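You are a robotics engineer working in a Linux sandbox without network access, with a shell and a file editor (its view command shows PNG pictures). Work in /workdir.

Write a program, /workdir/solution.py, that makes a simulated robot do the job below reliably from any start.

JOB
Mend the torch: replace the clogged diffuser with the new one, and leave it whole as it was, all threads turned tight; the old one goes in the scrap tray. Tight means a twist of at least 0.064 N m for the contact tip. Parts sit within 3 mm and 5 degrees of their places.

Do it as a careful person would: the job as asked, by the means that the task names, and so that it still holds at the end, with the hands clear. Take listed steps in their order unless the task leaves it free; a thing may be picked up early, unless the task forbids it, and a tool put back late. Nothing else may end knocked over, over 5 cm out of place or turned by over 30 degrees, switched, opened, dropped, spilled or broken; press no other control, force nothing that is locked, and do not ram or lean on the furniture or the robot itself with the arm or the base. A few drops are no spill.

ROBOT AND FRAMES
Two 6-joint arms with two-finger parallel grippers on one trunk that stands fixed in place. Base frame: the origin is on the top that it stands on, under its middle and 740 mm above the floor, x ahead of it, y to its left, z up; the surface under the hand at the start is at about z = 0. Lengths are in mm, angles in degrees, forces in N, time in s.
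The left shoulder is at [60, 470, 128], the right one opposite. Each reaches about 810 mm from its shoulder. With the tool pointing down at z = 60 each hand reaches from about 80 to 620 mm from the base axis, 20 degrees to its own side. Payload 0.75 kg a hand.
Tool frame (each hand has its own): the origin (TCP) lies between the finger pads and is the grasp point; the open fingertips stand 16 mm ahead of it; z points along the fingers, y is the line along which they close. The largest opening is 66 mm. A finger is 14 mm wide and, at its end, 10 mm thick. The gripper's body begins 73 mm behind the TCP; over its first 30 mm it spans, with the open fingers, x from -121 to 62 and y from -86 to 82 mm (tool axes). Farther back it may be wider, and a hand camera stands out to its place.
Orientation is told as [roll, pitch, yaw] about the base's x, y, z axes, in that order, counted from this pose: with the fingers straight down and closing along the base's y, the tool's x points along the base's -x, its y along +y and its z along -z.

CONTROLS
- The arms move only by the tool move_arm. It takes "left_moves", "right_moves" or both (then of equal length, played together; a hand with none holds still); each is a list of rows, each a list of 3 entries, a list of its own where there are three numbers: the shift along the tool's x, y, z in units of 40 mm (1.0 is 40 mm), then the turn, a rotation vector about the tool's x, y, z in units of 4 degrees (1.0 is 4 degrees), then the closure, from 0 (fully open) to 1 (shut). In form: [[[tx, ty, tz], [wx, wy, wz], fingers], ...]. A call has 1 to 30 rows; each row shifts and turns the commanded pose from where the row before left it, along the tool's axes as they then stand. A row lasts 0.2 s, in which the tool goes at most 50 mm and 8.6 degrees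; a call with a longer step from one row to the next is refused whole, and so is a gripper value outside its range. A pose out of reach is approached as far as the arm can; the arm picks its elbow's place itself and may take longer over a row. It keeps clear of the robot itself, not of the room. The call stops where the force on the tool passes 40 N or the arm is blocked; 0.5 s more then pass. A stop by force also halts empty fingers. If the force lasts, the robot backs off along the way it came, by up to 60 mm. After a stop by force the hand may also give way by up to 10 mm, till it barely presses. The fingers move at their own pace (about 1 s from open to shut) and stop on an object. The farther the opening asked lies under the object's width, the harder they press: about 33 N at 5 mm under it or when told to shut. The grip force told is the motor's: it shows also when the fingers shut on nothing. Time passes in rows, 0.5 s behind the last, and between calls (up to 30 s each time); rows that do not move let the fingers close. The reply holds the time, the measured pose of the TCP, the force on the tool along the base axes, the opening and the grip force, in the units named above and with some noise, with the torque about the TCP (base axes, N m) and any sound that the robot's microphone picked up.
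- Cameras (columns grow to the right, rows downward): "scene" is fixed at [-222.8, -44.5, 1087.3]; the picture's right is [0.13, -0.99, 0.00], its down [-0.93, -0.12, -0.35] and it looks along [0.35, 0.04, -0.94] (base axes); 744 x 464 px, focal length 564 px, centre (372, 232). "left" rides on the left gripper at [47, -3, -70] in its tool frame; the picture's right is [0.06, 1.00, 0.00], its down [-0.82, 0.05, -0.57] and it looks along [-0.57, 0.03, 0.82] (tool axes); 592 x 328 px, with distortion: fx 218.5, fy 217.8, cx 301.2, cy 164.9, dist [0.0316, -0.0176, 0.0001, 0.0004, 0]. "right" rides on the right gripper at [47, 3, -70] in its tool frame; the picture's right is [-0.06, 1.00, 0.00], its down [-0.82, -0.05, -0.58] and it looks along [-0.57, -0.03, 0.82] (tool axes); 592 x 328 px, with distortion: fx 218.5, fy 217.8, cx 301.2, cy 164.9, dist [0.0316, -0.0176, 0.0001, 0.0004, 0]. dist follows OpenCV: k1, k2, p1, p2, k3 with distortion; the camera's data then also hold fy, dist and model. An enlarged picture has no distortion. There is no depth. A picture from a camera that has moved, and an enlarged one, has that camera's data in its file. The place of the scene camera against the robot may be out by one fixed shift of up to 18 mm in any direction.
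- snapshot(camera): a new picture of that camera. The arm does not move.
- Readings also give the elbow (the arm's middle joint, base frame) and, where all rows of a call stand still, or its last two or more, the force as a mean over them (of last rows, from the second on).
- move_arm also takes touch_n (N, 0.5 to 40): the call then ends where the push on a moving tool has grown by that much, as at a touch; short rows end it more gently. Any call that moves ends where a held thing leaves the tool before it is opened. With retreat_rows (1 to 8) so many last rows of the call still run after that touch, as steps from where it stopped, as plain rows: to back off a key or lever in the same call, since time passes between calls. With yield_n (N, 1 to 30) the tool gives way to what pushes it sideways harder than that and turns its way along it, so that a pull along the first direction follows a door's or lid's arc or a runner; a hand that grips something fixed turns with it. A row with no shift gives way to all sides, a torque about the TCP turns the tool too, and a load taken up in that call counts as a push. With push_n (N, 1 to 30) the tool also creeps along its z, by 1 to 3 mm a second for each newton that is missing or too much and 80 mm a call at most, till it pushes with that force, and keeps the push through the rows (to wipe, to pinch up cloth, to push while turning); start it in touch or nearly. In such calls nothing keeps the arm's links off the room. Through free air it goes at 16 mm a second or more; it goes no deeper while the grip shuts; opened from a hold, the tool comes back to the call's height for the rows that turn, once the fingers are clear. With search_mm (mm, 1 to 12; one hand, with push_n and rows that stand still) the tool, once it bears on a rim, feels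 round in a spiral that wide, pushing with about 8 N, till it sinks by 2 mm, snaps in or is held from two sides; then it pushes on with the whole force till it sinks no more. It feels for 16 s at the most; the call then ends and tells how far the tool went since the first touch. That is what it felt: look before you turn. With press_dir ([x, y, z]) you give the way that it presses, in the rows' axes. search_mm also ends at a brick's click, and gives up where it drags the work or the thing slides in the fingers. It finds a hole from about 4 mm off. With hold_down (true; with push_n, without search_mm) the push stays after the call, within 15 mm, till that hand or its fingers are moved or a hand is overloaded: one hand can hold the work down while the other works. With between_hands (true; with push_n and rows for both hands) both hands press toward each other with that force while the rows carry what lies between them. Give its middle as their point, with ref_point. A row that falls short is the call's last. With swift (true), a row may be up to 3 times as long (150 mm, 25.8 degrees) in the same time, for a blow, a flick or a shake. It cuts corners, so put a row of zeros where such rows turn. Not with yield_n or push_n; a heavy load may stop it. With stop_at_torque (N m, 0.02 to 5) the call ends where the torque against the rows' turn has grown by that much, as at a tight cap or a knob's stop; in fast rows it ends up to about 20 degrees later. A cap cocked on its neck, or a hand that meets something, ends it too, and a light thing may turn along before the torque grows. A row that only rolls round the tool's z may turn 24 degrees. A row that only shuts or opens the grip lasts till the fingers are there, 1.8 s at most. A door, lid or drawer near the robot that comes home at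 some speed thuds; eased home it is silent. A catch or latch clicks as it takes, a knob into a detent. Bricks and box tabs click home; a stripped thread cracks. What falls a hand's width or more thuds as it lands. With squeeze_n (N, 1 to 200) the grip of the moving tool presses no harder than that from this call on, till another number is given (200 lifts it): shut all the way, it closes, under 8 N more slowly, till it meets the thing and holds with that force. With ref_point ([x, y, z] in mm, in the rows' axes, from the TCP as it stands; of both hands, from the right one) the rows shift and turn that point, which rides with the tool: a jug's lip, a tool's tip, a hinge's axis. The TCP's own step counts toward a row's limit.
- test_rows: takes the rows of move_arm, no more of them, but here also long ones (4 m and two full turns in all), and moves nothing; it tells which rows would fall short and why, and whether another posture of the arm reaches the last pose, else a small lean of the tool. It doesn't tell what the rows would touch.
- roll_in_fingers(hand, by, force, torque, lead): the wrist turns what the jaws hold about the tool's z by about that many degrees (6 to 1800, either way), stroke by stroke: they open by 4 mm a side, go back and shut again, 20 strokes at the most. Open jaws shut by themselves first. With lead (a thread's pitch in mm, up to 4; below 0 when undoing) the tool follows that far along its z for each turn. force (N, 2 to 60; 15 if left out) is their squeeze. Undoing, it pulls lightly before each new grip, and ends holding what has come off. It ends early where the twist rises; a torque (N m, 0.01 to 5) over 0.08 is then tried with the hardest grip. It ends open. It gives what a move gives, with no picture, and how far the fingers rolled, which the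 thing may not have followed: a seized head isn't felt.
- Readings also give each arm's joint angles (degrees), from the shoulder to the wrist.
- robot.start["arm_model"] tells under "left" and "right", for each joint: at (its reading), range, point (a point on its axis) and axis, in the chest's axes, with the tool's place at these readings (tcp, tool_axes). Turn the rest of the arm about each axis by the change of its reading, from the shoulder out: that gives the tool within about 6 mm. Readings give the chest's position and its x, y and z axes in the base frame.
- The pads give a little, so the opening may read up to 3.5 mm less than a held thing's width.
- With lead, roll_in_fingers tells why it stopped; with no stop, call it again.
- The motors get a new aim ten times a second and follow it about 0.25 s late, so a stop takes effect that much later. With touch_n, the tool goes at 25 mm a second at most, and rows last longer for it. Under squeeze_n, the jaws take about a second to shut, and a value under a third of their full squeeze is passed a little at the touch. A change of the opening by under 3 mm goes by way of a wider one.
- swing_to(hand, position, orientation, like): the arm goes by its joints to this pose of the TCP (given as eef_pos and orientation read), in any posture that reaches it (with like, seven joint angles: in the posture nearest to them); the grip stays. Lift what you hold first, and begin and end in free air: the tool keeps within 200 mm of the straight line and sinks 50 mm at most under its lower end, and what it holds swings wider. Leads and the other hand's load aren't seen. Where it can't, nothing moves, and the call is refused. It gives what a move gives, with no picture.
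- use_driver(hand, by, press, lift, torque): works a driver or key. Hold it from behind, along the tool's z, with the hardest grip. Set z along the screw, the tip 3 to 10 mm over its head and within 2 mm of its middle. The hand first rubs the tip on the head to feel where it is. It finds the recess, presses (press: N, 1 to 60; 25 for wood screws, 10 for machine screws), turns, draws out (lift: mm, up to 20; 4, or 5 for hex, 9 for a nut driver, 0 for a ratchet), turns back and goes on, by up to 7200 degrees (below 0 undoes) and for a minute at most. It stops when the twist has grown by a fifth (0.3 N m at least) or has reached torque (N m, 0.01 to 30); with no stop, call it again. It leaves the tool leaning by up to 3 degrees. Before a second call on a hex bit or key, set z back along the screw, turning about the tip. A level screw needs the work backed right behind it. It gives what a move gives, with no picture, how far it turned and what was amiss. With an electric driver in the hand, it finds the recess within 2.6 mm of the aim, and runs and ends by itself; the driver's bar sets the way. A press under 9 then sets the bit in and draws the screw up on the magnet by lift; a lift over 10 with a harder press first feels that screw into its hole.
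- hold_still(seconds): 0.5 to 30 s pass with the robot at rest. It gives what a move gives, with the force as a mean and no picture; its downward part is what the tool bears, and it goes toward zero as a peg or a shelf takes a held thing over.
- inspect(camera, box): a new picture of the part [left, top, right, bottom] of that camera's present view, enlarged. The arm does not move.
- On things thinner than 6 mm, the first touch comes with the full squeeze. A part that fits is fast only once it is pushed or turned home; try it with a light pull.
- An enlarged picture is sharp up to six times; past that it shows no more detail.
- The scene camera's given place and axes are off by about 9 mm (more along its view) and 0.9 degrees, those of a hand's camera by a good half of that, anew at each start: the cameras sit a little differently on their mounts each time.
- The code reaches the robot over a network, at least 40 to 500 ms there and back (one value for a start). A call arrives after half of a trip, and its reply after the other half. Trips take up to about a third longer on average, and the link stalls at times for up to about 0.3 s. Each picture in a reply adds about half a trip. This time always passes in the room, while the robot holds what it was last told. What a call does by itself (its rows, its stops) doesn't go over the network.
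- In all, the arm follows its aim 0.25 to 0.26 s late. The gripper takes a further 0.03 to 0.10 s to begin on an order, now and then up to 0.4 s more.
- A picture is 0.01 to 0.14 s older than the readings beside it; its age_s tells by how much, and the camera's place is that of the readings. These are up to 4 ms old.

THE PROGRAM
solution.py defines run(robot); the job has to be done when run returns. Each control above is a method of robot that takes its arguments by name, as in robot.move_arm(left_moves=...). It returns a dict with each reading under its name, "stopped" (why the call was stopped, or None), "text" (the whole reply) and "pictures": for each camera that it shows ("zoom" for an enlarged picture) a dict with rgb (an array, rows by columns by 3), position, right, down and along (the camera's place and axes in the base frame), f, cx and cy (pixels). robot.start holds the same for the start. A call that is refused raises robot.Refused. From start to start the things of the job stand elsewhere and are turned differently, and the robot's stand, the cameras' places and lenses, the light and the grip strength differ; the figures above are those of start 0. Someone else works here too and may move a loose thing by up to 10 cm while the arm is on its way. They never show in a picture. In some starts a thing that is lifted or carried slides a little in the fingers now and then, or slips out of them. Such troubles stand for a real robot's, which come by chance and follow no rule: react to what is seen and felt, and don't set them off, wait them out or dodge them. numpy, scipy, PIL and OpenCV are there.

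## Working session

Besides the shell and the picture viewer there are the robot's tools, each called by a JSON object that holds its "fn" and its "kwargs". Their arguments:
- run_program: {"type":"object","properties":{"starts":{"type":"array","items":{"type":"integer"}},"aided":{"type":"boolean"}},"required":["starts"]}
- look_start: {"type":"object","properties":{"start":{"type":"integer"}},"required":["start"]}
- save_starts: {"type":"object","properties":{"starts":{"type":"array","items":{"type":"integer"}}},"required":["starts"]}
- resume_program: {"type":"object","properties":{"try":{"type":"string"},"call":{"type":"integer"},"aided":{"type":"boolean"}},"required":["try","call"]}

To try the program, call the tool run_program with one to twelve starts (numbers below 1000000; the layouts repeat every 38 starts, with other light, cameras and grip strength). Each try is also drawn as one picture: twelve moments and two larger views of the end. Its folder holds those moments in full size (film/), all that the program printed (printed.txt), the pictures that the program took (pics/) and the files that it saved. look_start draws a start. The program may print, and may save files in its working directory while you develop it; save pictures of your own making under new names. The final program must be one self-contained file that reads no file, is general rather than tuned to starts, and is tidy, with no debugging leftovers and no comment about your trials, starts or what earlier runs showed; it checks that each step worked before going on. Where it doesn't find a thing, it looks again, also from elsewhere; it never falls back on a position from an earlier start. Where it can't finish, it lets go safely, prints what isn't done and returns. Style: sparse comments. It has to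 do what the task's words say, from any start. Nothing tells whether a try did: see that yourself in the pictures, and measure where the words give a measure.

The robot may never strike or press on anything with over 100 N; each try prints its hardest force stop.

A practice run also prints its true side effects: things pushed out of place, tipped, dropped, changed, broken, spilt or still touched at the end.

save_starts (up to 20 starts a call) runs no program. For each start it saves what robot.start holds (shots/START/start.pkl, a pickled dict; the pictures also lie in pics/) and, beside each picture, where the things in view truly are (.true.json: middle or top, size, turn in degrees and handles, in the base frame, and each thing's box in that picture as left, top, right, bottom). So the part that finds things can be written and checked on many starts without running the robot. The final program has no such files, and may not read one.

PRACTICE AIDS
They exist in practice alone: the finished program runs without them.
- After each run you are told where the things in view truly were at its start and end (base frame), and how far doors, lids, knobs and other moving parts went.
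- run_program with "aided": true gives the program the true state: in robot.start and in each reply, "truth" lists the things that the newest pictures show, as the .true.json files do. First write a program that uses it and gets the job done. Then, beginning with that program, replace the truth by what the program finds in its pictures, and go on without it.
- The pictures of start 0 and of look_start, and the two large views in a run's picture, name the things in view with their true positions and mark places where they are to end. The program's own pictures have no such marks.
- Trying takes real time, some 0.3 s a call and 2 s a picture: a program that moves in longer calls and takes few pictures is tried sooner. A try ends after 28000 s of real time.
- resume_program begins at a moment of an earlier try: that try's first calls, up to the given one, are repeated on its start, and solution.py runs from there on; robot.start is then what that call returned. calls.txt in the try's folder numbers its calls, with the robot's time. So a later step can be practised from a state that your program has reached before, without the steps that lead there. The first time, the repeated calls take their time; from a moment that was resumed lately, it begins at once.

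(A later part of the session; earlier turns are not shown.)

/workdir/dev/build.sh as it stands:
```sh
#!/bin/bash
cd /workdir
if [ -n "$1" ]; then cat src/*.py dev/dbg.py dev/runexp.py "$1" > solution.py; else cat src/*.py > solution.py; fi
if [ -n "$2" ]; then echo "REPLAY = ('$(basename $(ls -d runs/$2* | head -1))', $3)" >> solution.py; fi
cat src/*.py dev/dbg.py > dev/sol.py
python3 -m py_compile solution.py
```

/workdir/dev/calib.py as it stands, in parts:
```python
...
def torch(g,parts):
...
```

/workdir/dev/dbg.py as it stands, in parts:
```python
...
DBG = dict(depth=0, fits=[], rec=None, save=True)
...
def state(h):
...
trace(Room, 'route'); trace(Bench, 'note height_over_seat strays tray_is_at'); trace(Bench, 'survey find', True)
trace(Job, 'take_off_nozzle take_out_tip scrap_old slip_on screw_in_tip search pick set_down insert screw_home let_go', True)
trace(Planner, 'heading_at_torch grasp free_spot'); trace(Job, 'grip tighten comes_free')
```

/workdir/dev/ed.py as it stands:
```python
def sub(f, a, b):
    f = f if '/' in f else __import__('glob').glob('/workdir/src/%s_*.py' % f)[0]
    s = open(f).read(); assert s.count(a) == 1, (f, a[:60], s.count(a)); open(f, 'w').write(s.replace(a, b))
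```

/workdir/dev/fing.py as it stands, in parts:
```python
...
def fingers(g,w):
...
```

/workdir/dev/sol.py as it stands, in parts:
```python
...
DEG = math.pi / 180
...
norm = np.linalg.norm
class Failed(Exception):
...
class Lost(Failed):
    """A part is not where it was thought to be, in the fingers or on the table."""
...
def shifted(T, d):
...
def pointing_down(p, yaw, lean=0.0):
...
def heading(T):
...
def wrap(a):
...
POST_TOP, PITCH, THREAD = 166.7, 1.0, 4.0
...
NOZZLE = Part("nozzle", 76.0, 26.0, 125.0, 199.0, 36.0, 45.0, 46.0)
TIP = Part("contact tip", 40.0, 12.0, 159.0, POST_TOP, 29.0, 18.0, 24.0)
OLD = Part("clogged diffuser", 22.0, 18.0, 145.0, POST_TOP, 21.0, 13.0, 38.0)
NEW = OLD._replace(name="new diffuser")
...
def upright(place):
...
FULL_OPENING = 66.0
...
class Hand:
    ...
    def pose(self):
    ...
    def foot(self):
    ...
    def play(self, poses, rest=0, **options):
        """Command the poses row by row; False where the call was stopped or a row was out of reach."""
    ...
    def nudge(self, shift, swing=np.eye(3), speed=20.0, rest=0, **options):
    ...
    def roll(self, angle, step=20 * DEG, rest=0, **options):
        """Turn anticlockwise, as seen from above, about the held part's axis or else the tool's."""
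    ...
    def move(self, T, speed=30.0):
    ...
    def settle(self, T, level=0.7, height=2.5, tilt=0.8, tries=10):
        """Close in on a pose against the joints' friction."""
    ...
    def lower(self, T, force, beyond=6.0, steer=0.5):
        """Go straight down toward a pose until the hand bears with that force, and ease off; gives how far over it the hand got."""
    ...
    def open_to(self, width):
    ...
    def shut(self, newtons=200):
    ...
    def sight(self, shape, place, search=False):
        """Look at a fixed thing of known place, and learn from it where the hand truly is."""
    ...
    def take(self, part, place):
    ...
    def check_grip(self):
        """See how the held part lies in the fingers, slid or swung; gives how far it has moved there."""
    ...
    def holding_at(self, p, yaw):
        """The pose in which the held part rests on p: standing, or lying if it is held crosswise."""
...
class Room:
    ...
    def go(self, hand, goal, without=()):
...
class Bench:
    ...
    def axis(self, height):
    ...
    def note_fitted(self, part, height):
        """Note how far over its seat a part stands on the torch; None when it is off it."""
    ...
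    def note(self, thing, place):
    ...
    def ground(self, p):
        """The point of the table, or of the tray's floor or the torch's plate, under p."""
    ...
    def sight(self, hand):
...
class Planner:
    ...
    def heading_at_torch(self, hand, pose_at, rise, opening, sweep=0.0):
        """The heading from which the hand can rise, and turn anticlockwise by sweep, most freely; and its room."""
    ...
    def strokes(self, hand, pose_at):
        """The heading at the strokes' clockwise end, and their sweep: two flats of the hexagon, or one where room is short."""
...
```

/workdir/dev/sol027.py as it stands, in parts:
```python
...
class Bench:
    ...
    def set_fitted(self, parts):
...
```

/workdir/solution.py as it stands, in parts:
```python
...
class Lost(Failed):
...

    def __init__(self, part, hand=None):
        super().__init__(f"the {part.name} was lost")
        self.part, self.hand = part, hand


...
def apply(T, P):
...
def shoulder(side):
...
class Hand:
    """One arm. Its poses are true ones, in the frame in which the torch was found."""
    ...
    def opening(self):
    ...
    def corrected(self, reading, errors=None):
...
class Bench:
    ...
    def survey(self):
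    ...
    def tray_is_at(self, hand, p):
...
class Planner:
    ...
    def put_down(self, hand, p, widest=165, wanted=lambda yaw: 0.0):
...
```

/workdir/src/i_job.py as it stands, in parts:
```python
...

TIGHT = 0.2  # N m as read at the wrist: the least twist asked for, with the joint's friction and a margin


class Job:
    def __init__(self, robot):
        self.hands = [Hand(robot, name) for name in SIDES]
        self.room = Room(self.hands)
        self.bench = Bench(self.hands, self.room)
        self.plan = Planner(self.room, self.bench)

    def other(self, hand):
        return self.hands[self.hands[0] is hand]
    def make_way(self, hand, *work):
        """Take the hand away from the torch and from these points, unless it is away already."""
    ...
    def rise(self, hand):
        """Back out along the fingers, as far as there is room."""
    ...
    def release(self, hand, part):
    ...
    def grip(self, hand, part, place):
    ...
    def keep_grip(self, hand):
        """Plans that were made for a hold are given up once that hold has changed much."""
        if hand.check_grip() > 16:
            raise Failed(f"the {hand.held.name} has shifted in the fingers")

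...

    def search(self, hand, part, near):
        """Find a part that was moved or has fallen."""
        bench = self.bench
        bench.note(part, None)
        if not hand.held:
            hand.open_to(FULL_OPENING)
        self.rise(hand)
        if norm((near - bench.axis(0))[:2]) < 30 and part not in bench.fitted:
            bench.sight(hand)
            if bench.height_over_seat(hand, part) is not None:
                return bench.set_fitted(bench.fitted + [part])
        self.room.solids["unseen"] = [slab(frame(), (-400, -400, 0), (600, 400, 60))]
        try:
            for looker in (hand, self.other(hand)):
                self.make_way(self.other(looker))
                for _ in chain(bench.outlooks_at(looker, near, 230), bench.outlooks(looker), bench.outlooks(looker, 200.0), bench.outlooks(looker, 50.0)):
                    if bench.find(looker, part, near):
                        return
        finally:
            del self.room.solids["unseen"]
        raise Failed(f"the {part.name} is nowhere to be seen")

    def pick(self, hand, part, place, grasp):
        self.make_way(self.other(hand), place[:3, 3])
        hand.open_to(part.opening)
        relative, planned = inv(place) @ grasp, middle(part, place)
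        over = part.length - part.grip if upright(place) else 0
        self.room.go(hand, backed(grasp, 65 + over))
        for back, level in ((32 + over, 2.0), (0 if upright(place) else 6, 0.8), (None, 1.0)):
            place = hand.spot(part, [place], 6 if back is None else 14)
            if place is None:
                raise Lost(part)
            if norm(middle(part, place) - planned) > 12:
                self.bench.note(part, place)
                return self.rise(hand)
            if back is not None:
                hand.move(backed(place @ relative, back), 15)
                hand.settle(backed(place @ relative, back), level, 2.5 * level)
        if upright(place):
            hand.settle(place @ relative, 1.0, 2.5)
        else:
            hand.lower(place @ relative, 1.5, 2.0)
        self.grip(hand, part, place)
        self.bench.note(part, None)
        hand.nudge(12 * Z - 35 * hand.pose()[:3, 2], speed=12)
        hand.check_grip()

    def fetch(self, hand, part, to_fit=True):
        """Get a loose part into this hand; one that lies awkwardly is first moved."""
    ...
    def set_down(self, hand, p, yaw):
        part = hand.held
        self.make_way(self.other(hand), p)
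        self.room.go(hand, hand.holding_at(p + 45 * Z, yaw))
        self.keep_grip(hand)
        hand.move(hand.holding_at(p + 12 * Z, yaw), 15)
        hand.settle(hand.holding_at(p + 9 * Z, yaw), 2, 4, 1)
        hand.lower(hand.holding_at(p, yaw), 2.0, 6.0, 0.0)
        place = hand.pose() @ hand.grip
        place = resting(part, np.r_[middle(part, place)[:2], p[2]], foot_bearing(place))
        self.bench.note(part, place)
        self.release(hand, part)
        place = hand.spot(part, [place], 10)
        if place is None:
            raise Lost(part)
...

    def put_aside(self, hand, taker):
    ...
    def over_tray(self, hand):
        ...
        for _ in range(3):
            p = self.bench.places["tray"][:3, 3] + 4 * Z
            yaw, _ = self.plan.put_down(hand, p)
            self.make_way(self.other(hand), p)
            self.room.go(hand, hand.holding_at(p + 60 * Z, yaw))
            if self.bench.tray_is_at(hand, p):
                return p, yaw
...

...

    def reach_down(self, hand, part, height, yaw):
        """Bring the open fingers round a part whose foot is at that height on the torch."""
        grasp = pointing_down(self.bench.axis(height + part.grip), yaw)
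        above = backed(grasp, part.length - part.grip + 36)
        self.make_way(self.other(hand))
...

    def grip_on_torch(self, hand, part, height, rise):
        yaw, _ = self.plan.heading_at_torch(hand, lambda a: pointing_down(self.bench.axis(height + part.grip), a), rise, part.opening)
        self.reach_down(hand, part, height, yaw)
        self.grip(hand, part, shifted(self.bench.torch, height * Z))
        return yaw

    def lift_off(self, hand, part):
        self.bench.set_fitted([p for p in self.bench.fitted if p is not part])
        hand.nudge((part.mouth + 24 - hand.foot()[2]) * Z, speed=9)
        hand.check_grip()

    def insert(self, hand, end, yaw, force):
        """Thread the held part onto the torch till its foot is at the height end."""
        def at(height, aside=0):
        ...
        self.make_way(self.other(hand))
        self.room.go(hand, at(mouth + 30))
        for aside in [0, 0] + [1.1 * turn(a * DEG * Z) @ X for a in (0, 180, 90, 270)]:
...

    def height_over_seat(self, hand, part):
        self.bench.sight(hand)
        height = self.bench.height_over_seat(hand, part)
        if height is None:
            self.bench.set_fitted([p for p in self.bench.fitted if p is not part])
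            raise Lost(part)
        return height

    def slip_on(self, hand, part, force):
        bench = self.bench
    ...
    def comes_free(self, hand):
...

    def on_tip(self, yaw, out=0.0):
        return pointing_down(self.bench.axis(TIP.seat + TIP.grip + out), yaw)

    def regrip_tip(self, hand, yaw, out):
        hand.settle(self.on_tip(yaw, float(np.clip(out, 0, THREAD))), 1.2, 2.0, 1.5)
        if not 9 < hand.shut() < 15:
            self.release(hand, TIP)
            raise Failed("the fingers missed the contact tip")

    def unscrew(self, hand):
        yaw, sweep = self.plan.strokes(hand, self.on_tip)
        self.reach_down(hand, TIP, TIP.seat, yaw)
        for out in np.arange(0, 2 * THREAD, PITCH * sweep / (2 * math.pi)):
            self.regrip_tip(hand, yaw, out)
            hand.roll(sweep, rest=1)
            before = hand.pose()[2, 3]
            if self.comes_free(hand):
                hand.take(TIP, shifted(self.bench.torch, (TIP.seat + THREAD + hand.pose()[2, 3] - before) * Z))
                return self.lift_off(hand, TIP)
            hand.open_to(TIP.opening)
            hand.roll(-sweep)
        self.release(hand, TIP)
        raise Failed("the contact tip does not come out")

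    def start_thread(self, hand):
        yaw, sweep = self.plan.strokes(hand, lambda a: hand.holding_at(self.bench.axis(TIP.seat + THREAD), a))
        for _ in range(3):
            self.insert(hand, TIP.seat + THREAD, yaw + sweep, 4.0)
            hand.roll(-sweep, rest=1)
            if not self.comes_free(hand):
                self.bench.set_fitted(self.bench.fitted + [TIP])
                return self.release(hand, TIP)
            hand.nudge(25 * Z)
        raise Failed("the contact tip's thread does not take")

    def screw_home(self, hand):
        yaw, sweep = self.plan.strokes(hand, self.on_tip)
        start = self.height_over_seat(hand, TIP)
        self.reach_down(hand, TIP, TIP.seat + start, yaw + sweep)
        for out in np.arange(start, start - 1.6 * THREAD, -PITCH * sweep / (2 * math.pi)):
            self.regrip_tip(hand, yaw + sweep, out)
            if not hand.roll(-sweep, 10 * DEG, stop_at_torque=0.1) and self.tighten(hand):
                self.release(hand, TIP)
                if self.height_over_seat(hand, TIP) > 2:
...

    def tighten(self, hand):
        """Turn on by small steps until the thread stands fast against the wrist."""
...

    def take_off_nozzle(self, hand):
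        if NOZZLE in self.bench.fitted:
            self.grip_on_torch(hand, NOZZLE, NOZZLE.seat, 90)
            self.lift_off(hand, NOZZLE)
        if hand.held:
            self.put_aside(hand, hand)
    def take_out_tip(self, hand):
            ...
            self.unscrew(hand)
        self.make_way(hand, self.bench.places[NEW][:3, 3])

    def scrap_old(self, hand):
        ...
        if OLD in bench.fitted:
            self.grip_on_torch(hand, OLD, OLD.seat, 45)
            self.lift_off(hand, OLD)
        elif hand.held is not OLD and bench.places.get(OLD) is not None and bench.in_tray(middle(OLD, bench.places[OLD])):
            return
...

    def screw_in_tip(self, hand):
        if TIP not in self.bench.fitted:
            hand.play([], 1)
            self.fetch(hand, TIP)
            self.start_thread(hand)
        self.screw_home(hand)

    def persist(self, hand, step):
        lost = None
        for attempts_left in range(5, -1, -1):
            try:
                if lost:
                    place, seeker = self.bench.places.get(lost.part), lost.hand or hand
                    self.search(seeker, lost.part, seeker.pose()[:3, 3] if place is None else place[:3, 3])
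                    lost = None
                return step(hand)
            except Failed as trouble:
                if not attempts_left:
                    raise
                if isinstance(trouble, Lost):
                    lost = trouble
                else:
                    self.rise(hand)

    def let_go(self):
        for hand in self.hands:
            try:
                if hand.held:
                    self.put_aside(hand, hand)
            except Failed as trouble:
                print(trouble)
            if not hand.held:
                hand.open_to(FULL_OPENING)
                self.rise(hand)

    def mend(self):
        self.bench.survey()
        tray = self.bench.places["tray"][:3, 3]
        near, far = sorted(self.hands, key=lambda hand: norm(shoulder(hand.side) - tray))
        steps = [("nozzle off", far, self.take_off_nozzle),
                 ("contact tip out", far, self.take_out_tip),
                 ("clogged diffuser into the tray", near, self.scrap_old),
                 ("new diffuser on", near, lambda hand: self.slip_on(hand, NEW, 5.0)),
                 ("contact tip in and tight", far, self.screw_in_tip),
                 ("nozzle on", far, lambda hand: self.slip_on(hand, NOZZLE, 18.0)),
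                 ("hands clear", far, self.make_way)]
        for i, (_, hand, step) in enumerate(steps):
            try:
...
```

```bash
cd /workdir/dev; python3 - <<'E'
from ed import sub
sub('i', '''        self.plan = Planner(self.room, self.bench)
''', '''        self.plan = Planner(self.room, self.bench)
        self.thread_taken = False
''')
sub('i', '''    def search(self, hand, part, near):
        """Find a part that was moved or has fallen."""
        bench = self.bench
        bench.note(part, None)
        if not hand.held:
            hand.open_to(FULL_OPENING)
        self.rise(hand)
        if norm((near - bench.axis(0))[:2]) < 30 and part not in bench.fitted:
            bench.sight(hand)
            if bench.height_over_seat(hand, part) is not None:
                return bench.set_fitted(bench.fitted + [part])
''', '''    def search(self, hand, part, near):
        """Find a part that was moved or has fallen."""
        bench = self.bench
        bench.note(part, None)
        if not hand.held:
            hand.open_to(FULL_OPENING)
        self.rise(hand)
        missed_there = part in bench.fitted
        bench.note_fitted(part, None)
        if norm((near - bench.axis(0))[:2]) < 30 and not missed_there:
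            bench.note_fitted(part, bench.height_over_seat(hand, part))
            if part in bench.fitted:
                return
''')
sub('i', '''        hand.nudge(12 * Z - 35 * hand.pose()[:3, 2], speed=12)
        hand.check_grip()
''', '''        hand.nudge(12 * Z - 35 * hand.pose()[:3, 2], speed=12)
        if hand.check_grip() > SLID and upright(place) and upright(hand.pose() @ hand.grip):
            self.let_down(hand, self.bench.ground(hand.foot()), heading(hand.pose()))
''')
sub('i', "if hand.check_grip() > 16:", "if hand.check_grip() > SLID:")
sub('i', '''TIGHT = 0.2  # N m as read at the wrist: the least twist asked for, with the joint's friction and a margin
''', '''TIGHT = 0.2  # N m as read at the wrist: the least twist asked for, with the joint's friction and a margin
SLID = 16.0  # mm by which a hold may change before it counts as another one
''')
sub('i', '''        part = hand.held
        self.make_way(self.other(hand), p)
        self.room.go(hand, hand.holding_at(p + 45 * Z, yaw))
        self.keep_grip(hand)
        hand.move(''', '''        self.make_way(self.other(hand), p)
        self.room.go(hand, hand.holding_at(p + 45 * Z, yaw))
        self.keep_grip(hand)
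        self.let_down(hand, p, yaw)

    def let_down(self, hand, p, yaw):
        part = hand.held
        hand.move(''')
sub('i', '''    def reach_down(self, hand, part, height, yaw):
        """Bring the open fingers round a part whose foot is at that height on the torch."""
        grasp = pointing_down(self.bench.axis(height + part.grip), yaw)
''', '''    def round_part(self, part, yaw, raised=None):
        """The pose in which the fingers are round a part on the torch."""
        raised = self.bench.fitted[part] if raised is None else raised
        return pointing_down(self.bench.axis(part.seat + raised + part.grip), yaw)

    def reach_down(self, hand, part, yaw):
        grasp = self.round_part(part, yaw)
''')
sub('i', '''    def grip_on_torch(self, hand, part, height, rise):
        yaw, _ = self.plan.heading_at_torch(hand, lambda a: pointing_down(self.bench.axis(height + part.grip), a), rise, part.opening)
        self.reach_down(hand, part, height, yaw)
        self.grip(hand, part, shifted(self.bench.torch, height * Z))
        return yaw

    def lift_off(self, hand, part):
        self.bench.set_fitted([p for p in self.bench.fitted if p is not part])
        hand.nudge((part.mouth + 24 - hand.foot()[2]) * Z, speed=9)
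        hand.check_grip()
''', '''    def grip_on_torch(self, hand, part):
        yaw, _ = self.plan.heading_at_torch(hand, lambda a: self.round_part(part, a), part.mouth - part.seat + 20, part.opening)
        self.reach_down(hand, part, yaw)
        self.grip(hand, part, shifted(self.bench.torch, (part.seat + self.bench.fitted[part]) * Z))
        self.bench.note_fitted(part, None)
        return yaw

    def lift_off(self, hand):
        """Draw the held part up until it is seen to be clear of the torch, even where it slides in the fingers."""
        clear = hand.held.mouth + 24
        for _ in range(4):
            hand.nudge((clear - hand.foot()[2]) * Z, speed=9)
            hand.check_grip()
            if hand.foot()[2] > clear - 14:
                return
        raise Failed(f"the {hand.held.name} does not come off")
''')
sub('i', '''    def height_over_seat(self, hand, part):
        self.bench.sight(hand)
        height = self.bench.height_over_seat(hand, part)
        if height is None:
            self.bench.set_fitted([p for p in self.bench.fitted if p is not part])
            raise Lost(part)
        return height

''', '''    def leave_on(self, hand, raised):
        """Let go of the part on the torch and look at it; gives its height over its seat, or None if that is not seen."""
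        part = hand.held
        self.bench.note_fitted(part, raised)
        self.release(hand, part)
        height = self.bench.height_over_seat(hand, part)
        if height is not None and height > raised + HOME:
            self.bench.note_fitted(part, height)
        return height

''')
sub('i', '''            bench.set_fitted(bench.fitted + [part])
            self.release(hand, part)
        for _ in range(3):
            height = self.height_over_seat(hand, part)
            if height < 2:
                return
            yaw = self.grip_on_torch(hand, part, part.seat + height, 40)
            hand.lower(hand.holding_at(bench.axis(part.seat), yaw), force + 5)
            self.release(hand, part)
        raise Failed(f"the {part.name} does not go home")
''', '''            height = self.leave_on(hand, 0)
            if height is not None and height < HOME:
                return
        yaw = self.grip_on_torch(hand, part)
        hand.check_grip()
        felt = hand.lower(hand.holding_at(bench.axis(part.seat), yaw), force + 5)
        seen = self.leave_on(hand, 0)
        if (felt if seen is None else seen) > HOME:
            raise Failed(f"the {part.name} does not go home")
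''')
sub('i', '''SLID = 16.0''', '''HOME = 2.5  # mm over its seat within which a part counts as home
SLID = 16.0''')
s = open('/workdir/src/i_job.py').read()
a, b = s.index('    def on_tip(self'), s.index('    def tighten(self')
s = s[:a] + '''    def regrip_tip(self, hand, yaw, out):
        hand.settle(self.round_part(TIP, yaw, float(np.clip(out, 0, THREAD))), 1.2, 2.0, 1.5)
        if not 9 < hand.shut() < 15:
            self.release(hand, TIP)
            raise Lost(TIP)

    def unscrew(self, hand):
        bench = self.bench
        yaw, sweep = self.plan.strokes(hand, lambda a: self.round_part(TIP, a))
        self.reach_down(hand, TIP, yaw)
        for out in bench.fitted[TIP] + np.arange(0, 2 * THREAD, PITCH * sweep / (2 * math.pi)):
            self.regrip_tip(hand, yaw, out)
            hand.roll(sweep, rest=1)
            before = hand.pose()[2, 3]
            if self.comes_free(hand):
                hand.take(TIP, shifted(bench.torch, (TIP.seat + THREAD + hand.pose()[2, 3] - before) * Z))
                bench.note_fitted(TIP, None)
                return self.lift_off(hand)
            hand.open_to(TIP.opening)
            hand.roll(-sweep)
        self.release(hand, TIP)
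        raise Failed("the contact tip does not come out")

    def start_thread(self, hand):
        yaw, sweep = self.plan.strokes(hand, lambda a: hand.holding_at(self.bench.axis(TIP.seat + THREAD), a))
        for _ in range(3):
            self.insert(hand, TIP.seat + THREAD, yaw + sweep, 4.0)
            hand.roll(-sweep, rest=1)
            if not self.comes_free(hand):
                self.bench.note_fitted(TIP, THREAD - PITCH * sweep / (2 * math.pi))
                self.thread_taken = True
                return self.release(hand, TIP)
            self.lift_off(hand)
        raise Failed("the contact tip's thread does not take")

    def screw_home(self, hand):
        """Screw the tip in until it is tight; False if it does not get tight, or does so before it is home."""
        bench = self.bench
        yaw, sweep = self.plan.strokes(hand, lambda a: self.round_part(TIP, a))
        self.reach_down(hand, TIP, yaw + sweep)
        for out in bench.fitted[TIP] - np.arange(0, 1.6 * THREAD, PITCH * sweep / (2 * math.pi)):
            self.regrip_tip(hand, yaw + sweep, out)
            bench.note_fitted(TIP, max(out, 0))
            if not hand.roll(-sweep, 10 * DEG, stop_at_torque=0.1) and self.tighten(hand):
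                self.release(hand, TIP)
                seen = bench.height_over_seat(hand, TIP)
                return seen is not None and seen < 1 or out < 0.7
            hand.open_to(TIP.opening)
            hand.roll(wrap(yaw + sweep / 2 - heading(hand.pose())) + sweep / 2)
        self.release(hand, TIP)
        return False

''' + s[b:]
open('/workdir/src/i_job.py', 'w').write(s)
sub('i', '''            self.grip_on_torch(hand, NOZZLE, NOZZLE.seat, 90)
            self.lift_off(hand, NOZZLE)
''', '''            self.grip_on_torch(hand, NOZZLE)
            self.lift_off(hand)
''')
sub('i', '''            self.grip_on_torch(hand, OLD, OLD.seat, 45)
            self.lift_off(hand, OLD)
''', '''            self.grip_on_torch(hand, OLD)
            self.lift_off(hand)
''')
sub('i', '''        self.make_way(hand, self.bench.places[NEW][:3, 3])
''', '''        self.make_way(hand, *(place[:3, 3] for place in [self.bench.places[NEW]] if place is not None))
''')
sub('i', '''        if TIP not in self.bench.fitted:
            hand.play([], 1)
            self.fetch(hand, TIP)
            self.start_thread(hand)
        self.screw_home(hand)
''', '''        if TIP in self.bench.fitted and not self.thread_taken:
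            self.unscrew(hand)
        if TIP not in self.bench.fitted:
            self.thread_taken = False
            hand.play([], 1)
            self.fetch(hand, TIP)
            self.start_thread(hand)
        if not self.screw_home(hand):
            self.thread_taken = False
            raise Failed("the contact tip does not go home tight")
''')
E
sed -n 1,140p ../src/i_job.py
```

```text
# ---------------------------------------------------------------- the job

TIGHT = 0.2  # N m as read at the wrist: the least twist asked for, with the joint's friction and a margin
HOME = 2.5  # mm over its seat within which a part counts as home
SLID = 16.0  # mm by which a hold may change before it counts as another one


class Job:
    def __init__(self, robot):
        self.hands = [Hand(robot, name) for name in SIDES]
        self.room = Room(self.hands)
        self.bench = Bench(self.hands, self.room)
        self.plan = Planner(self.room, self.bench)
        self.thread_taken = False

    def other(self, hand):
        return self.hands[self.hands[0] is hand]

    def make_way(self, hand, *work):
        """Take the hand away from the torch and from these points, unless it is away already."""
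        work = [self.bench.axis(0), *work]
        if min(norm((hand.pose()[:3, 3] - p)[:2]) for p in work) < 250:
            self.room.go(hand, self.plan.waiting_pose(hand, work))

    def rise(self, hand):
        """Back out along the fingers, as far as there is room."""
        poses = [backed(hand.pose(), back) for back in (0, 25, 50, 75)]
        rooms = self.room.clearances(hand, poses, ("post", NOZZLE, TIP, OLD, NEW))
        hand.nudge(poses[int(np.cumprod(rooms >= min(rooms[0] - 3, 10)).sum()) - 1][:3, 3] - poses[0][:3, 3], speed=12)

    def release(self, hand, part):
        hand.open_to(part.opening)
        hand.nudge(-(part.length - part.grip + 45) * hand.pose()[:3, 2], speed=12)

    def grip(self, hand, part, place):
        if abs(hand.shut() - (part.width - 0.5)) > 3:
            self.release(hand, part)
            raise Lost(part)
        hand.take(part, place)

    def keep_grip(self, hand):
        """Plans that were made for a hold are given up once that hold has changed much."""
        if hand.check_grip() > SLID:
            raise Failed(f"the {hand.held.name} has shifted in the fingers")

    # loose parts

    def search(self, hand, part, near):
        """Find a part that was moved or has fallen."""
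        bench = self.bench
        bench.note(part, None)
        if not hand.held:
            hand.open_to(FULL_OPENING)
        self.rise(hand)
        missed_there = part in bench.fitted
        bench.note_fitted(part, None)
        if norm((near - bench.axis(0))[:2]) < 30 and not missed_there:
            bench.note_fitted(part, bench.height_over_seat(hand, part))
            if part in bench.fitted:
                return
        self.room.solids["unseen"] = [slab(frame(), (-400, -400, 0), (600, 400, 60))]
        try:
            for looker in (hand, self.other(hand)):
                self.make_way(self.other(looker))
                for _ in chain(bench.outlooks_at(looker, near, 230), bench.outlooks(looker), bench.outlooks(looker, 200.0), bench.outlooks(looker, 50.0)):
                    if bench.find(looker, part, near):
                        return
        finally:
            del self.room.solids["unseen"]
        raise Failed(f"the {part.name} is nowhere to be seen")

    def pick(self, hand, part, place, grasp):
        self.make_way(self.other(hand), place[:3, 3])
        hand.open_to(part.opening)
        relative, planned = inv(place) @ grasp, middle(part, place)
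        over = part.length - part.grip if upright(place) else 0
        self.room.go(hand, backed(grasp, 65 + over))
        for back, level in ((32 + over, 2.0), (0 if upright(place) else 6, 0.8), (None, 1.0)):
            place = hand.spot(part, [place], 6 if back is None else 14)
            if place is None:
                raise Lost(part)
            if norm(middle(part, place) - planned) > 12:
                self.bench.note(part, place)
                return self.rise(hand)
            if back is not None:
                hand.move(backed(place @ relative, back), 15)
                hand.settle(backed(place @ relative, back), level, 2.5 * level)
        if upright(place):
            hand.settle(place @ relative, 1.0, 2.5)
        else:
            hand.lower(place @ relative, 1.5, 2.0)
        self.grip(hand, part, place)
        self.bench.note(part, None)
        hand.nudge(12 * Z - 35 * hand.pose()[:3, 2], speed=12)
        if hand.check_grip() > SLID and upright(place) and upright(hand.pose() @ hand.grip):
            self.let_down(hand, self.bench.ground(hand.foot()), heading(hand.pose()))

    def fetch(self, hand, part, to_fit=True):
        """Get a loose part into this hand; one that lies awkwardly is first moved."""
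        for _ in range(5):
            if hand.held is part:
                return hand.check_grip()
            place = self.bench.places.get(part)
            if place is None:
                raise Lost(part)
            way, room = self.plan.grasp(hand, part, place, to_fit)
            helpers = [(*self.plan.grasp(h, part, place, False), h) for h in self.hands if not h.held] if room < 4 else []
            other_way, other_room, helper = max(helpers, key=lambda e: e[1], default=(None, -np.inf, None))
            if max(room, other_room) < 0:
                raise Failed(f"there is no room to pick up the {part.name}")
            if room + 2 > other_room:
                self.pick(hand, part, *way)
            else:
                self.pick(helper, part, *other_way)
                if helper.held:
                    self.put_aside(helper, hand)
        raise Failed(f"the {part.name} could not be picked up")

    def set_down(self, hand, p, yaw):
        self.make_way(self.other(hand), p)
        self.room.go(hand, hand.holding_at(p + 45 * Z, yaw))
        self.keep_grip(hand)
        self.let_down(hand, p, yaw)

    def let_down(self, hand, p, yaw):
        part = hand.held
        hand.move(hand.holding_at(p + 12 * Z, yaw), 15)
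        hand.settle(hand.holding_at(p + 9 * Z, yaw), 2, 4, 1)
        hand.lower(hand.holding_at(p, yaw), 2.0, 6.0, 0.0)
        place = hand.pose() @ hand.grip
        place = resting(part, np.r_[middle(part, place)[:2], p[2]], foot_bearing(place))
        self.bench.note(part, place)
        self.release(hand, part)
        place = hand.spot(part, [place], 10)
        if place is None:
            raise Lost(part)
        self.bench.note(part, place)

    def put_aside(self, hand, taker):
        self.set_down(hand, *self.plan.free_spot(hand, taker))
```

```bash
cd /workdir/dev; python3 - <<'E'
from ed import sub
sub('a', '''    def __init__(self, part, hand=None):
        super().__init__(f"the {part.name} was lost")
        self.part, self.hand = part, hand
''', '''    def __init__(self, part, hand):
        super().__init__(f"the {part.name} was lost")
        self.part, self.hand, self.near = part, hand, hand.pose()[:3, 3]
''')
s = open('/workdir/src/i_job.py').read()
s = s.replace('raise Lost(part)', 'raise Lost(part, hand)').replace('raise Lost(TIP)', 'raise Lost(TIP, hand)')
a = s.index('    def persist(self')
s = s[:a] + '''    def persist(self, hand, step):
        lost = None
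        for attempts_left in range(6, -1, -1):
            try:
                if lost:
                    self.search(lost.hand, lost.part, lost.near)
                    lost = None
                return step(hand)
            except Failed as trouble:
                if not attempts_left:
                    raise
                if isinstance(trouble, Lost):
                    lost = trouble
                else:
                    self.rise(hand)

    def let_go(self):
        for hand in self.hands:
            try:
                if hand.held:
                    self.put_aside(hand, hand)
                self.rise(hand)
            except self.troubles as trouble:
                print(f"While letting go, {trouble}.")

    def mend(self):
        steps = ["nozzle off", "contact tip out", "clogged diffuser into the tray", "new diffuser on", "contact tip in and tight", "nozzle on", "hands clear"]
        try:
            self.persist(self.hands[0], self.look_round)
            near, far = sorted(self.hands, key=lambda hand: norm(shoulder(hand.side) - self.bench.places["tray"][:3, 3]))
            for hand, step in ((far, self.take_off_nozzle), (far, self.take_out_tip), (near, self.scrap_old), (near, self.put_on_new),
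                               (far, self.screw_in_tip), (far, self.put_on_nozzle), (far, self.make_way)):
                self.persist(hand, step)
                steps.pop(0)
            print("The torch is mended.")
        except self.troubles as trouble:
            print(f"Stopped because {trouble}. Not done: {', '.join(steps)}.")
            self.let_go()


def run(robot):
    Job(robot).mend()
'''
open('/workdir/src/i_job.py', 'w').write(s)
sub('i', "        self.thread_taken = False\n\n    def other", "        self.thread_taken, self.troubles = False, (Failed, robot.Refused)\n\n    def other")
sub('i', '''    def take_off_nozzle(self, hand):''', '''    def look_round(self, hand):
        if self.bench.places.get("tray") is None:
            self.bench.survey()
        if self.bench.places[NEW] is None:
            raise Lost(NEW, hand)

    def take_off_nozzle(self, hand):''')
sub('i', '''        self.make_way(hand, *(place[:3, 3] for place in [self.bench.places[NEW]] if place is not None))
''', '''        self.make_way(hand, self.bench.places[NEW][:3, 3])
''')
sub('i', '''    def screw_in_tip(self, hand):''', '''    def put_on_new(self, hand):
        self.slip_on(hand, NEW, 5.0)

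    def screw_in_tip(self, hand):''')
sub('i', '''    def persist(self''', '''    def put_on_nozzle(self, hand):
        self.slip_on(hand, NOZZLE, 18.0)

    def persist(self''')
sub('i', '''        if norm((near - bench.axis(0))[:2]) < 30 and not missed_there:
            bench.note_fitted(part, bench.height_over_seat(hand, part))
            if part in bench.fitted:
                return
''', '''        if norm((near - bench.axis(0))[:2]) < 40 and not missed_there and not hand.held and self.seen_on_torch(hand, part):
            return
''')
sub('i', '''    def leave_on(self, hand, raised):
        """Let go of the part on the torch and look at it; gives its height over its seat, or None if that is not seen."""
        part = hand.held
        self.bench.note_fitted(part, raised)
        self.release(hand, part)
        height = self.bench.height_over_seat(hand, part)
        if height is not None and height > raised + HOME:
            self.bench.note_fitted(part, height)
        return height
''', '''    def seen_on_torch(self, hand, part):
        above = self.bench.axis(part.mouth + 70)
        yaw, _ = self.plan.heading_at_torch(hand, lambda a: pointing_down(above, a), 0, hand.opening())
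        self.make_way(self.other(hand))
        self.room.go(hand, pointing_down(above, yaw))
        self.bench.note_fitted(part, self.bench.height_over_seat(hand, part))
        return part in self.bench.fitted

    def leave_on(self, hand):
        """Let go of the part on the torch; whether it is then seen to be home."""
        part = hand.held
        self.bench.note_fitted(part, 0)
        self.release(hand, part)
        height = self.bench.height_over_seat(hand, part)
        if height is not None and height > HOME:
            self.bench.note_fitted(part, height)
        return height is not None and height <= HOME
''')
sub('i', '''            height = self.leave_on(hand, 0)
            if height is not None and height < HOME:
                return
''', '''            if self.leave_on(hand):
                return
''')
sub('i', '''        seen = self.leave_on(hand, 0)
        if (felt if seen is None else seen) > HOME:
''', '''        if not self.leave_on(hand) and felt > HOME:
''')
sub('i', '''        clear = hand.held.mouth + 24
''', '''        part, clear = hand.held, hand.held.mouth + 24
''')
sub('i', '''        raise Failed(f"the {hand.held.name} does not come off")
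''', '''        self.release(hand, part)
        raise Lost(part, hand)
''')
sub('i', '''                seen = bench.height_over_seat(hand, TIP)
                return seen is not None and seen < 1 or out < 0.7
''', '''                return out < 0.7 * PITCH
''')
sub('i', "self.room.go(hand, at(mouth + 30))", "self.room.go(hand, at(mouth + 22 + hand.held.length / 4))")
sub('i', '''            p = self.bench.places["tray"][:3, 3] + 4 * Z
            yaw, _ = self.plan.put_down(hand, p)
''', '''            spots = apply(self.bench.places["tray"], [(0, 0, 4), (-22, 0, 4), (22, 0, 4)])
            p, yaw, _ = max(((p, *self.plan.put_down(hand, p)) for p in spots), key=lambda way: way[2])
''')
sub('i', "if self.bench.tray_is_at(hand, p):", "if self.bench.tray_is_at(hand, spots[0]):")
E
cat > e8.py <<'E'
# drop tests: PLAN[start] = (part, nth hold, trigger): trigger 'lift' = during first upward move, ('go', k) = middle of k-th route leg
import glob
PLAN = {
 0: (NOZZLE, 1, 1), 5: (NOZZLE, 2, 1), 10: (NOZZLE, 1, 2), 16: (NOZZLE, 2, 'lift'),
 1: (TIP, 1, 1), 7: (TIP, 1, 'back'), 14: (TIP, 1, 'lift'),
 2: (OLD, 1, 1), 11: (OLD, 1, 'lift'),
 3: (NEW, 1, 1), 18: (NEW, 1, 'high'), 37: (NOZZLE, 1, 'lift')}
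def which(robot):
    for k in range(38):
        s = pickle.load(open('/workdir/shots/%d/start.pkl' % k, 'rb'))
        if np.allclose(s['pictures']['scene']['position'], robot.start['pictures']['scene']['position'], atol=0.2): return k
def exp(robot):
    k = which(robot); part, nth, when = PLAN[k]; print('PLAN', k, part.name, nth, when)
    S = dict(holds=0, legs=0, done=False, back=False); take, play, insert = Hand.take, Hand.play, Job.insert
    def take2(self, p, place):
        take(self, p, place); S['holds'] += p is part; S['legs'] = 0
    def insert2(self, hand, *a):
        S['back'] = hand.held is part; return insert(self, hand, *a)
    def play2(self, poses, rest=0, **o):
        if not S['done'] and self.held is part and S['holds'] == nth and len(poses) > 3:
            d = (poses[-1] - self.command)[:3, 3]; leg = norm(d[:2]) > 30; S['legs'] += leg
            if (when == 'lift' and d[2] > 25) or (leg and (S['legs'] == when or when == 'back' and S['back'] or when == 'high' and norm((self.corrected(poses[-1])[:3, 3] - DBG['job'].bench.axis(0))[:2]) < 10)):
                S['done'] = True; h = len(poses) // 2
                play(self, poses[:h]); print('#%d DROP' % len(robot.log), state(self))
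                self.robot.move_arm(**{self.name + '_moves': [[[0, 0, 0], [0, 0, 0], 1 - (part.width + 8) / 66]] * 4})
                poses = poses[h:]
        return play(self, poses, rest, **o)
    Hand.take, Hand.play, Job.insert = take2, play2, insert2
    DBG['job'] = Job(robot); DBG['job'].mend()
E
sed -i "s/trace(Job, 'take_off_nozzle take_out_tip scrap_old slip_on screw_in_tip search pick set_down insert screw_home let_go', True)/trace(Job, 'take_off_nozzle take_out_tip scrap_old slip_on screw_in_tip search pick let_down insert screw_home unscrew seen_on_torch let_go', True)/" dbg.py
sed -i 's/raised|\\\[/raised|DROP|PLAN|\\[/' tr.sh; cat tr.sh; cd ..; dev/build.sh dev/e8.py; python3 -m pyflakes solution.py 2>/dev/null | head
```

```text
#!/bin/bash
# troubles only
for d in /workdir/runs/$1*; do echo "== $(basename $d) $(grep -E '^#[0-9]+ > ' $d/out.txt | tail -1 | cut -c1-50) $(grep -E 'mended|Stopped' $d/out.txt)"; grep -E "raised|DROP|PLAN|\['|Error|max elbow|tray_is_at = F|check_grip = (None|[4-9]\.|[1-9][0-9])" $d/out.txt | grep -v -E "heard: (pop|snap)'\]|torque grew" | sed -e 's/^ *//' -e 's/ new\[.*grip/ grip/' -e 's/ con\[.*grip/ grip/'| cut -c1-${W:-200} | head -${N:-12}; done
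```

{"fn": "run_program", "kwargs": {"starts": [0,5,10,16,1,7,14,2,11,3,18,37], "aided": true}}

```text
start 0: the program ran to its end; ended at 713 s after 548 calls; force stops 0; side effects: none; picture: runs/030_start0/film.png
truly, at the start (base frame, mm): new diffuser middle [74.0, -202.0, 11.0], turned 156.0 degrees; contact tip middle [145.0, -10.0, 179.0], turned -90.0 degrees; steel gas nozzle middle [145.0, -10.0, 163.0], turned -90.0 degrees; scrap tray top [165.0, -270.0, 4.0], turned -90.0 degrees; scrap tray middle [165.0, -270.0, 15.0], turned -90.0 degrees; leaflet middle [426.0, -57.0, 133.0], turned -78.0 degrees; tip block middle [165.0, -140.0, 8.0], turned -90.0 degrees
truly, at the end (base frame, mm): new diffuser middle [145.0, -10.0, 156.0], turned 89.0 degrees; contact tip middle [145.0, -10.0, 179.0], turned -81.0 degrees; steel gas nozzle middle [240.0, 216.0, 38.0], turned 170.0 degrees; clogged diffuser middle [165.0, -249.0, 15.0], turned -105.0 degrees; scrap tray top [165.0, -270.0, 4.0], turned -90.0 degrees; scrap tray middle [165.0, -270.0, 15.0], turned -90.0 degrees; tip block middle [165.0, -140.0, 8.0], turned -90.0 degrees; leaflet middle [426.0, -57.0, 133.0], turned -78.0 degrees

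start 5: the program ran to its end; ended at 617 s after 459 calls; force stops 0; side effects: none; picture: runs/030_start5/film.png
truly, at the start (base frame, mm): new diffuser middle [192.0, 221.0, 11.0], turned 175.0 degrees; steel gas nozzle middle [105.0, -40.0, 163.0], turned 90.0 degrees; scrap tray top [85.0, 220.0, 4.0], turned 90.0 degrees; scrap tray middle [85.0, 220.0, 15.0], turned 90.0 degrees
truly, at the end (base frame, mm): contact tip middle [105.0, -40.0, 179.0], turned -156.0 degrees; steel gas nozzle middle [105.0, -39.0, 164.0], turned -12.0 degrees; clogged diffuser middle [87.0, 222.0, 15.0], turned 153.0 degrees; scrap tray top [85.0, 220.0, 4.0], turned 90.0 degrees; scrap tray middle [85.0, 220.0, 15.0], turned 90.0 degrees; leaflet middle [-205.0, -136.0, 133.0], turned 104.0 degrees; tip block middle [85.0, 90.0, 8.0], turned 90.0 degrees

start 10: the program ran to its end; ended at 715 s after 573 calls; force stops 0; side effects: none; picture: runs/030_start10/film.png
truly, at the start (base frame, mm): new diffuser middle [206.0, 150.0, 11.0], turned -100.0 degrees; steel gas nozzle middle [55.0, 10.0, 163.0], turned 90.0 degrees; scrap tray top [35.0, 270.0, 4.0], turned 90.0 degrees
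truly, at the end (base frame, mm): new diffuser middle [55.0, 10.0, 156.0], turned -63.0 degrees; contact tip middle [55.0, 10.0, 179.0], turned 109.0 degrees; steel gas nozzle middle [50.0, -177.0, 13.0], turned 81.0 degrees; clogged diffuser middle [34.0, 252.0, 15.0], turned 112.0 degrees; scrap tray top [35.0, 270.0, 4.0], turned 90.0 degrees; tip block middle [35.0, 140.0, 8.0], turned 90.0 degrees; leaflet middle [-234.0, 78.0, 133.0], turned 81.0 degrees; scrap tray middle [35.0, 270.0, 15.0], turned 90.0 degrees

start 16: the program ran to its end; ended at 631 s after 428 calls; force stops 0; side effects: none; picture: runs/030_start16/film.png
truly, at the start (base frame, mm): new diffuser middle [135.0, 42.0, 11.0], turned 131.0 degrees; steel gas nozzle middle [55.0, -40.0, 163.0], turned 90.0 degrees; scrap tray top [35.0, 220.0, 4.0], turned 90.0 degrees; scrap tray middle [35.0, 220.0, 15.0], turned 90.0 degrees; tip block middle [35.0, 90.0, 8.0], turned 90.0 degrees
truly, at the end (base frame, mm): contact tip middle [55.0, -40.0, 179.0], turned -171.0 degrees; steel gas nozzle middle [55.0, -39.0, 163.0], turned 60.0 degrees; clogged diffuser middle [36.0, 217.0, 15.0], turned 132.0 degrees; scrap tray top [35.0, 220.0, 4.0], turned 90.0 degrees; scrap tray middle [35.0, 220.0, 15.0], turned 90.0 degrees; tip block middle [35.0, 90.0, 8.0], turned 90.0 degrees

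start 1: the program ran to its end; ended at 842 s after 543 calls; force stops 0; side effects: none; picture: runs/030_start1/film.png
truly, at the start (base frame, mm): steel gas nozzle middle [145.0, -10.0, 163.0], turned -90.0 degrees; scrap tray top [165.0, -270.0, 4.0], turned -90.0 degrees; leaflet middle [378.0, -52.0, 133.0], turned -84.0 degrees; scrap tray middle [165.0, -270.0, 15.0], turned -90.0 degrees; tip block middle [165.0, -140.0, 8.0], turned -90.0 degrees
truly, at the end (base frame, mm): contact tip middle [145.0, -10.0, 179.0], turned -37.0 degrees; steel gas nozzle middle [145.0, -11.0, 163.0], turned -89.0 degrees; clogged diffuser middle [167.0, -264.0, 15.0], turned -137.0 degrees; scrap tray top [165.0, -270.0, 4.0], turned -90.0 degrees; scrap tray middle [165.0, -270.0, 15.0], turned -90.0 degrees; tip block middle [165.0, -140.0, 8.0], turned -90.0 degrees; leaflet middle [378.0, -52.0, 133.0], turned -84.0 degrees

start 7: the program ran to its end; ended at 2381 s after 1812 calls; force stops 0; side effects: none; picture: runs/030_start7/film.png
truly, at the start (base frame, mm): new diffuser middle [156.0, 76.0, 11.0], turned 148.0 degrees; steel gas nozzle middle [105.0, -40.0, 163.0], turned 90.0 degrees; scrap tray top [85.0, 220.0, 4.0], turned 90.0 degrees; scrap tray middle [85.0, 220.0, 15.0], turned 90.0 degrees; tip block middle [85.0, 90.0, 8.0], turned 90.0 degrees
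truly, at the end (base frame, mm): new diffuser middle [105.0, -40.0, 156.0], turned 88.0 degrees; contact tip middle [182.0, -150.0, 20.0], turned 155.0 degrees; steel gas nozzle middle [-27.0, -176.0, 38.0], turned 113.0 degrees; clogged diffuser middle [85.0, 223.0, 15.0], turned 150.0 degrees; scrap tray top [85.0, 220.0, 4.0], turned 90.0 degrees; tip block middle [85.0, 90.0, 8.0], turned 90.0 degrees; scrap tray middle [85.0, 220.0, 15.0], turned 90.0 degrees; leaflet middle [-197.0, -21.0, 133.0], turned 82.0 degrees

start 14: the program ran to its end; ended at 936 s after 593 calls; force stops 0; side effects: none; picture: runs/030_start14/film.png
truly, at the start (base frame, mm): new diffuser middle [139.0, 12.0, 11.0], turned -25.0 degrees; steel gas nozzle middle [55.0, 10.0, 163.0], turned 90.0 degrees; scrap tray top [35.0, 270.0, 4.0], turned 90.0 degrees; scrap tray middle [35.0, 270.0, 15.0], turned 90.0 degrees
truly, at the end (base frame, mm): contact tip middle [55.0, 10.0, 179.0], turned -80.0 degrees; steel gas nozzle middle [55.0, 10.0, 163.0], turned 110.0 degrees; clogged diffuser middle [33.0, 250.0, 15.0], turned 5.0 degrees; scrap tray top [35.0, 270.0, 4.0], turned 90.0 degrees; scrap tray middle [35.0, 270.0, 15.0], turned 90.0 degrees; tip block middle [35.0, 140.0, 8.0], turned 90.0 degrees; leaflet middle [-235.0, 10.0, 133.0], turned 89.0 degrees

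start 2: the program ran to its end; ended at 529 s after 278 calls; force stops 0; side effects: diffuser old was dropped, not set down; picture: runs/030_start2/film.png
truly, at the start (base frame, mm): new diffuser middle [94.0, -147.0, 11.0], turned 114.0 degrees; steel gas nozzle middle [145.0, -10.0, 163.0], turned -90.0 degrees; scrap tray top [165.0, -270.0, 4.0], turned -90.0 degrees; scrap tray middle [165.0, -270.0, 15.0], turned -90.0 degrees
truly, at the end (base frame, mm): new diffuser middle [94.0, -147.0, 11.0], turned 114.0 degrees; contact tip middle [134.0, 238.0, 20.0], turned -130.0 degrees; steel gas nozzle middle [20.0, 157.0, 38.0], turned -138.0 degrees; clogged diffuser middle [131.0, -106.0, 9.0], turned -106.0 degrees; scrap tray top [165.0, -270.0, 4.0], turned -90.0 degrees; leaflet middle [319.0, 38.0, 133.0], turned -94.0 degrees; scrap tray middle [165.0, -270.0, 15.0], turned -90.0 degrees; tip block middle [165.0, -140.0, 8.0], turned -90.0 degrees

start 11: the program ran to its end; ended at 726 s after 464 calls; force stops 0; side effects: none; picture: runs/030_start11/film.png
truly, at the start (base frame, mm): new diffuser middle [246.0, -34.0, 11.0], turned -146.0 degrees; contact tip middle [105.0, -40.0, 179.0], turned 90.0 degrees; steel gas nozzle middle [105.0, -40.0, 163.0], turned 90.0 degrees; scrap tray top [205.0, 162.0, 4.0], turned 75.0 degrees; tip block middle [85.0, 90.0, 8.0], turned 90.0 degrees
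truly, at the end (base frame, mm): contact tip middle [105.0, -40.0, 179.0], turned -157.0 degrees; steel gas nozzle middle [105.0, -39.0, 163.0], turned 93.0 degrees; clogged diffuser middle [206.0, 164.0, 15.0], turned 130.0 degrees; scrap tray top [205.0, 162.0, 4.0], turned 75.0 degrees; tip block middle [85.0, 90.0, 8.0], turned 90.0 degrees; leaflet middle [-208.0, -98.0, 133.0], turned 105.0 degrees; scrap tray middle [205.0, 162.0, 15.0], turned 75.0 degrees

start 3: the program ran to its end; ended at 680 s after 516 calls; force stops 0; side effects: none; picture: runs/030_start3/film.png
truly, at the start (base frame, mm): new diffuser middle [109.0, -104.0, 11.0], turned -127.0 degrees; steel gas nozzle middle [145.0, -10.0, 163.0], turned -90.0 degrees; scrap tray top [165.0, -270.0, 4.0], turned -90.0 degrees; scrap tray middle [165.0, -270.0, 15.0], turned -90.0 degrees; tip block middle [165.0, -140.0, 8.0], turned -90.0 degrees; leaflet middle [412.0, 10.0, 133.0], turned -98.0 degrees
truly, at the end (base frame, mm): new diffuser middle [145.0, -10.0, 156.0], turned -135.0 degrees; contact tip middle [145.0, -10.0, 179.0], turned -81.0 degrees; steel gas nozzle middle [145.0, -11.0, 163.0], turned -91.0 degrees; clogged diffuser middle [166.0, -270.0, 15.0], turned -154.0 degrees; scrap tray top [165.0, -270.0, 4.0], turned -90.0 degrees; scrap tray middle [165.0, -270.0, 15.0], turned -90.0 degrees; tip block middle [165.0, -140.0, 8.0], turned -90.0 degrees

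start 18: the program ran to its end; ended at 436 s after 343 calls; force stops 0; side effects: none; picture: runs/030_start18/film.png
truly, at the start (base frame, mm): new diffuser middle [201.0, -28.0, 11.0], turned -67.0 degrees; steel gas nozzle middle [55.0, -40.0, 163.0], turned 90.0 degrees; scrap tray top [148.0, 170.0, 4.0], turned -173.0 degrees
truly, at the end (base frame, mm): new diffuser middle [121.0, -21.0, 9.0], turned 5.0 degrees; contact tip middle [-61.0, -240.0, 20.0], turned -123.0 degrees; steel gas nozzle middle [179.0, -223.0, 38.0], turned 44.0 degrees; clogged diffuser middle [150.0, 171.0, 15.0], turned 92.0 degrees; scrap tray top [148.0, 170.0, 4.0], turned -173.0 degrees; leaflet middle [-230.0, -150.0, 133.0], turned 71.0 degrees; scrap tray middle [148.0, 170.0, 15.0], turned -173.0 degrees; tip block middle [35.0, 90.0, 8.0], turned 90.0 degrees

start 37: the program ran to its end; ended at 657 s after 503 calls; force stops 0; side effects: none; picture: runs/030_start37/film.png
truly, at the start (base frame, mm): new diffuser middle [217.0, -32.0, 11.0], turned 163.0 degrees; contact tip middle [105.0, -40.0, 179.0], turned 90.0 degrees; steel gas nozzle middle [105.0, -40.0, 163.0], turned 90.0 degrees; scrap tray top [85.0, 220.0, 4.0], turned 90.0 degrees; tip block middle [85.0, 90.0, 8.0], turned 90.0 degrees; scrap tray middle [85.0, 220.0, 15.0], turned 90.0 degrees
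truly, at the end (base frame, mm): contact tip middle [105.0, -40.0, 179.0], turned -158.0 degrees; steel gas nozzle middle [105.0, -39.0, 163.0], turned 87.0 degrees; clogged diffuser middle [82.0, 218.0, 15.0], turned 144.0 degrees; scrap tray top [85.0, 220.0, 4.0], turned 90.0 degrees; scrap tray middle [85.0, 220.0, 15.0], turned 90.0 degrees; tip block middle [85.0, 90.0, 8.0], turned 90.0 degrees; leaflet middle [-208.0, -11.0, 133.0], turned 85.0 degrees
```

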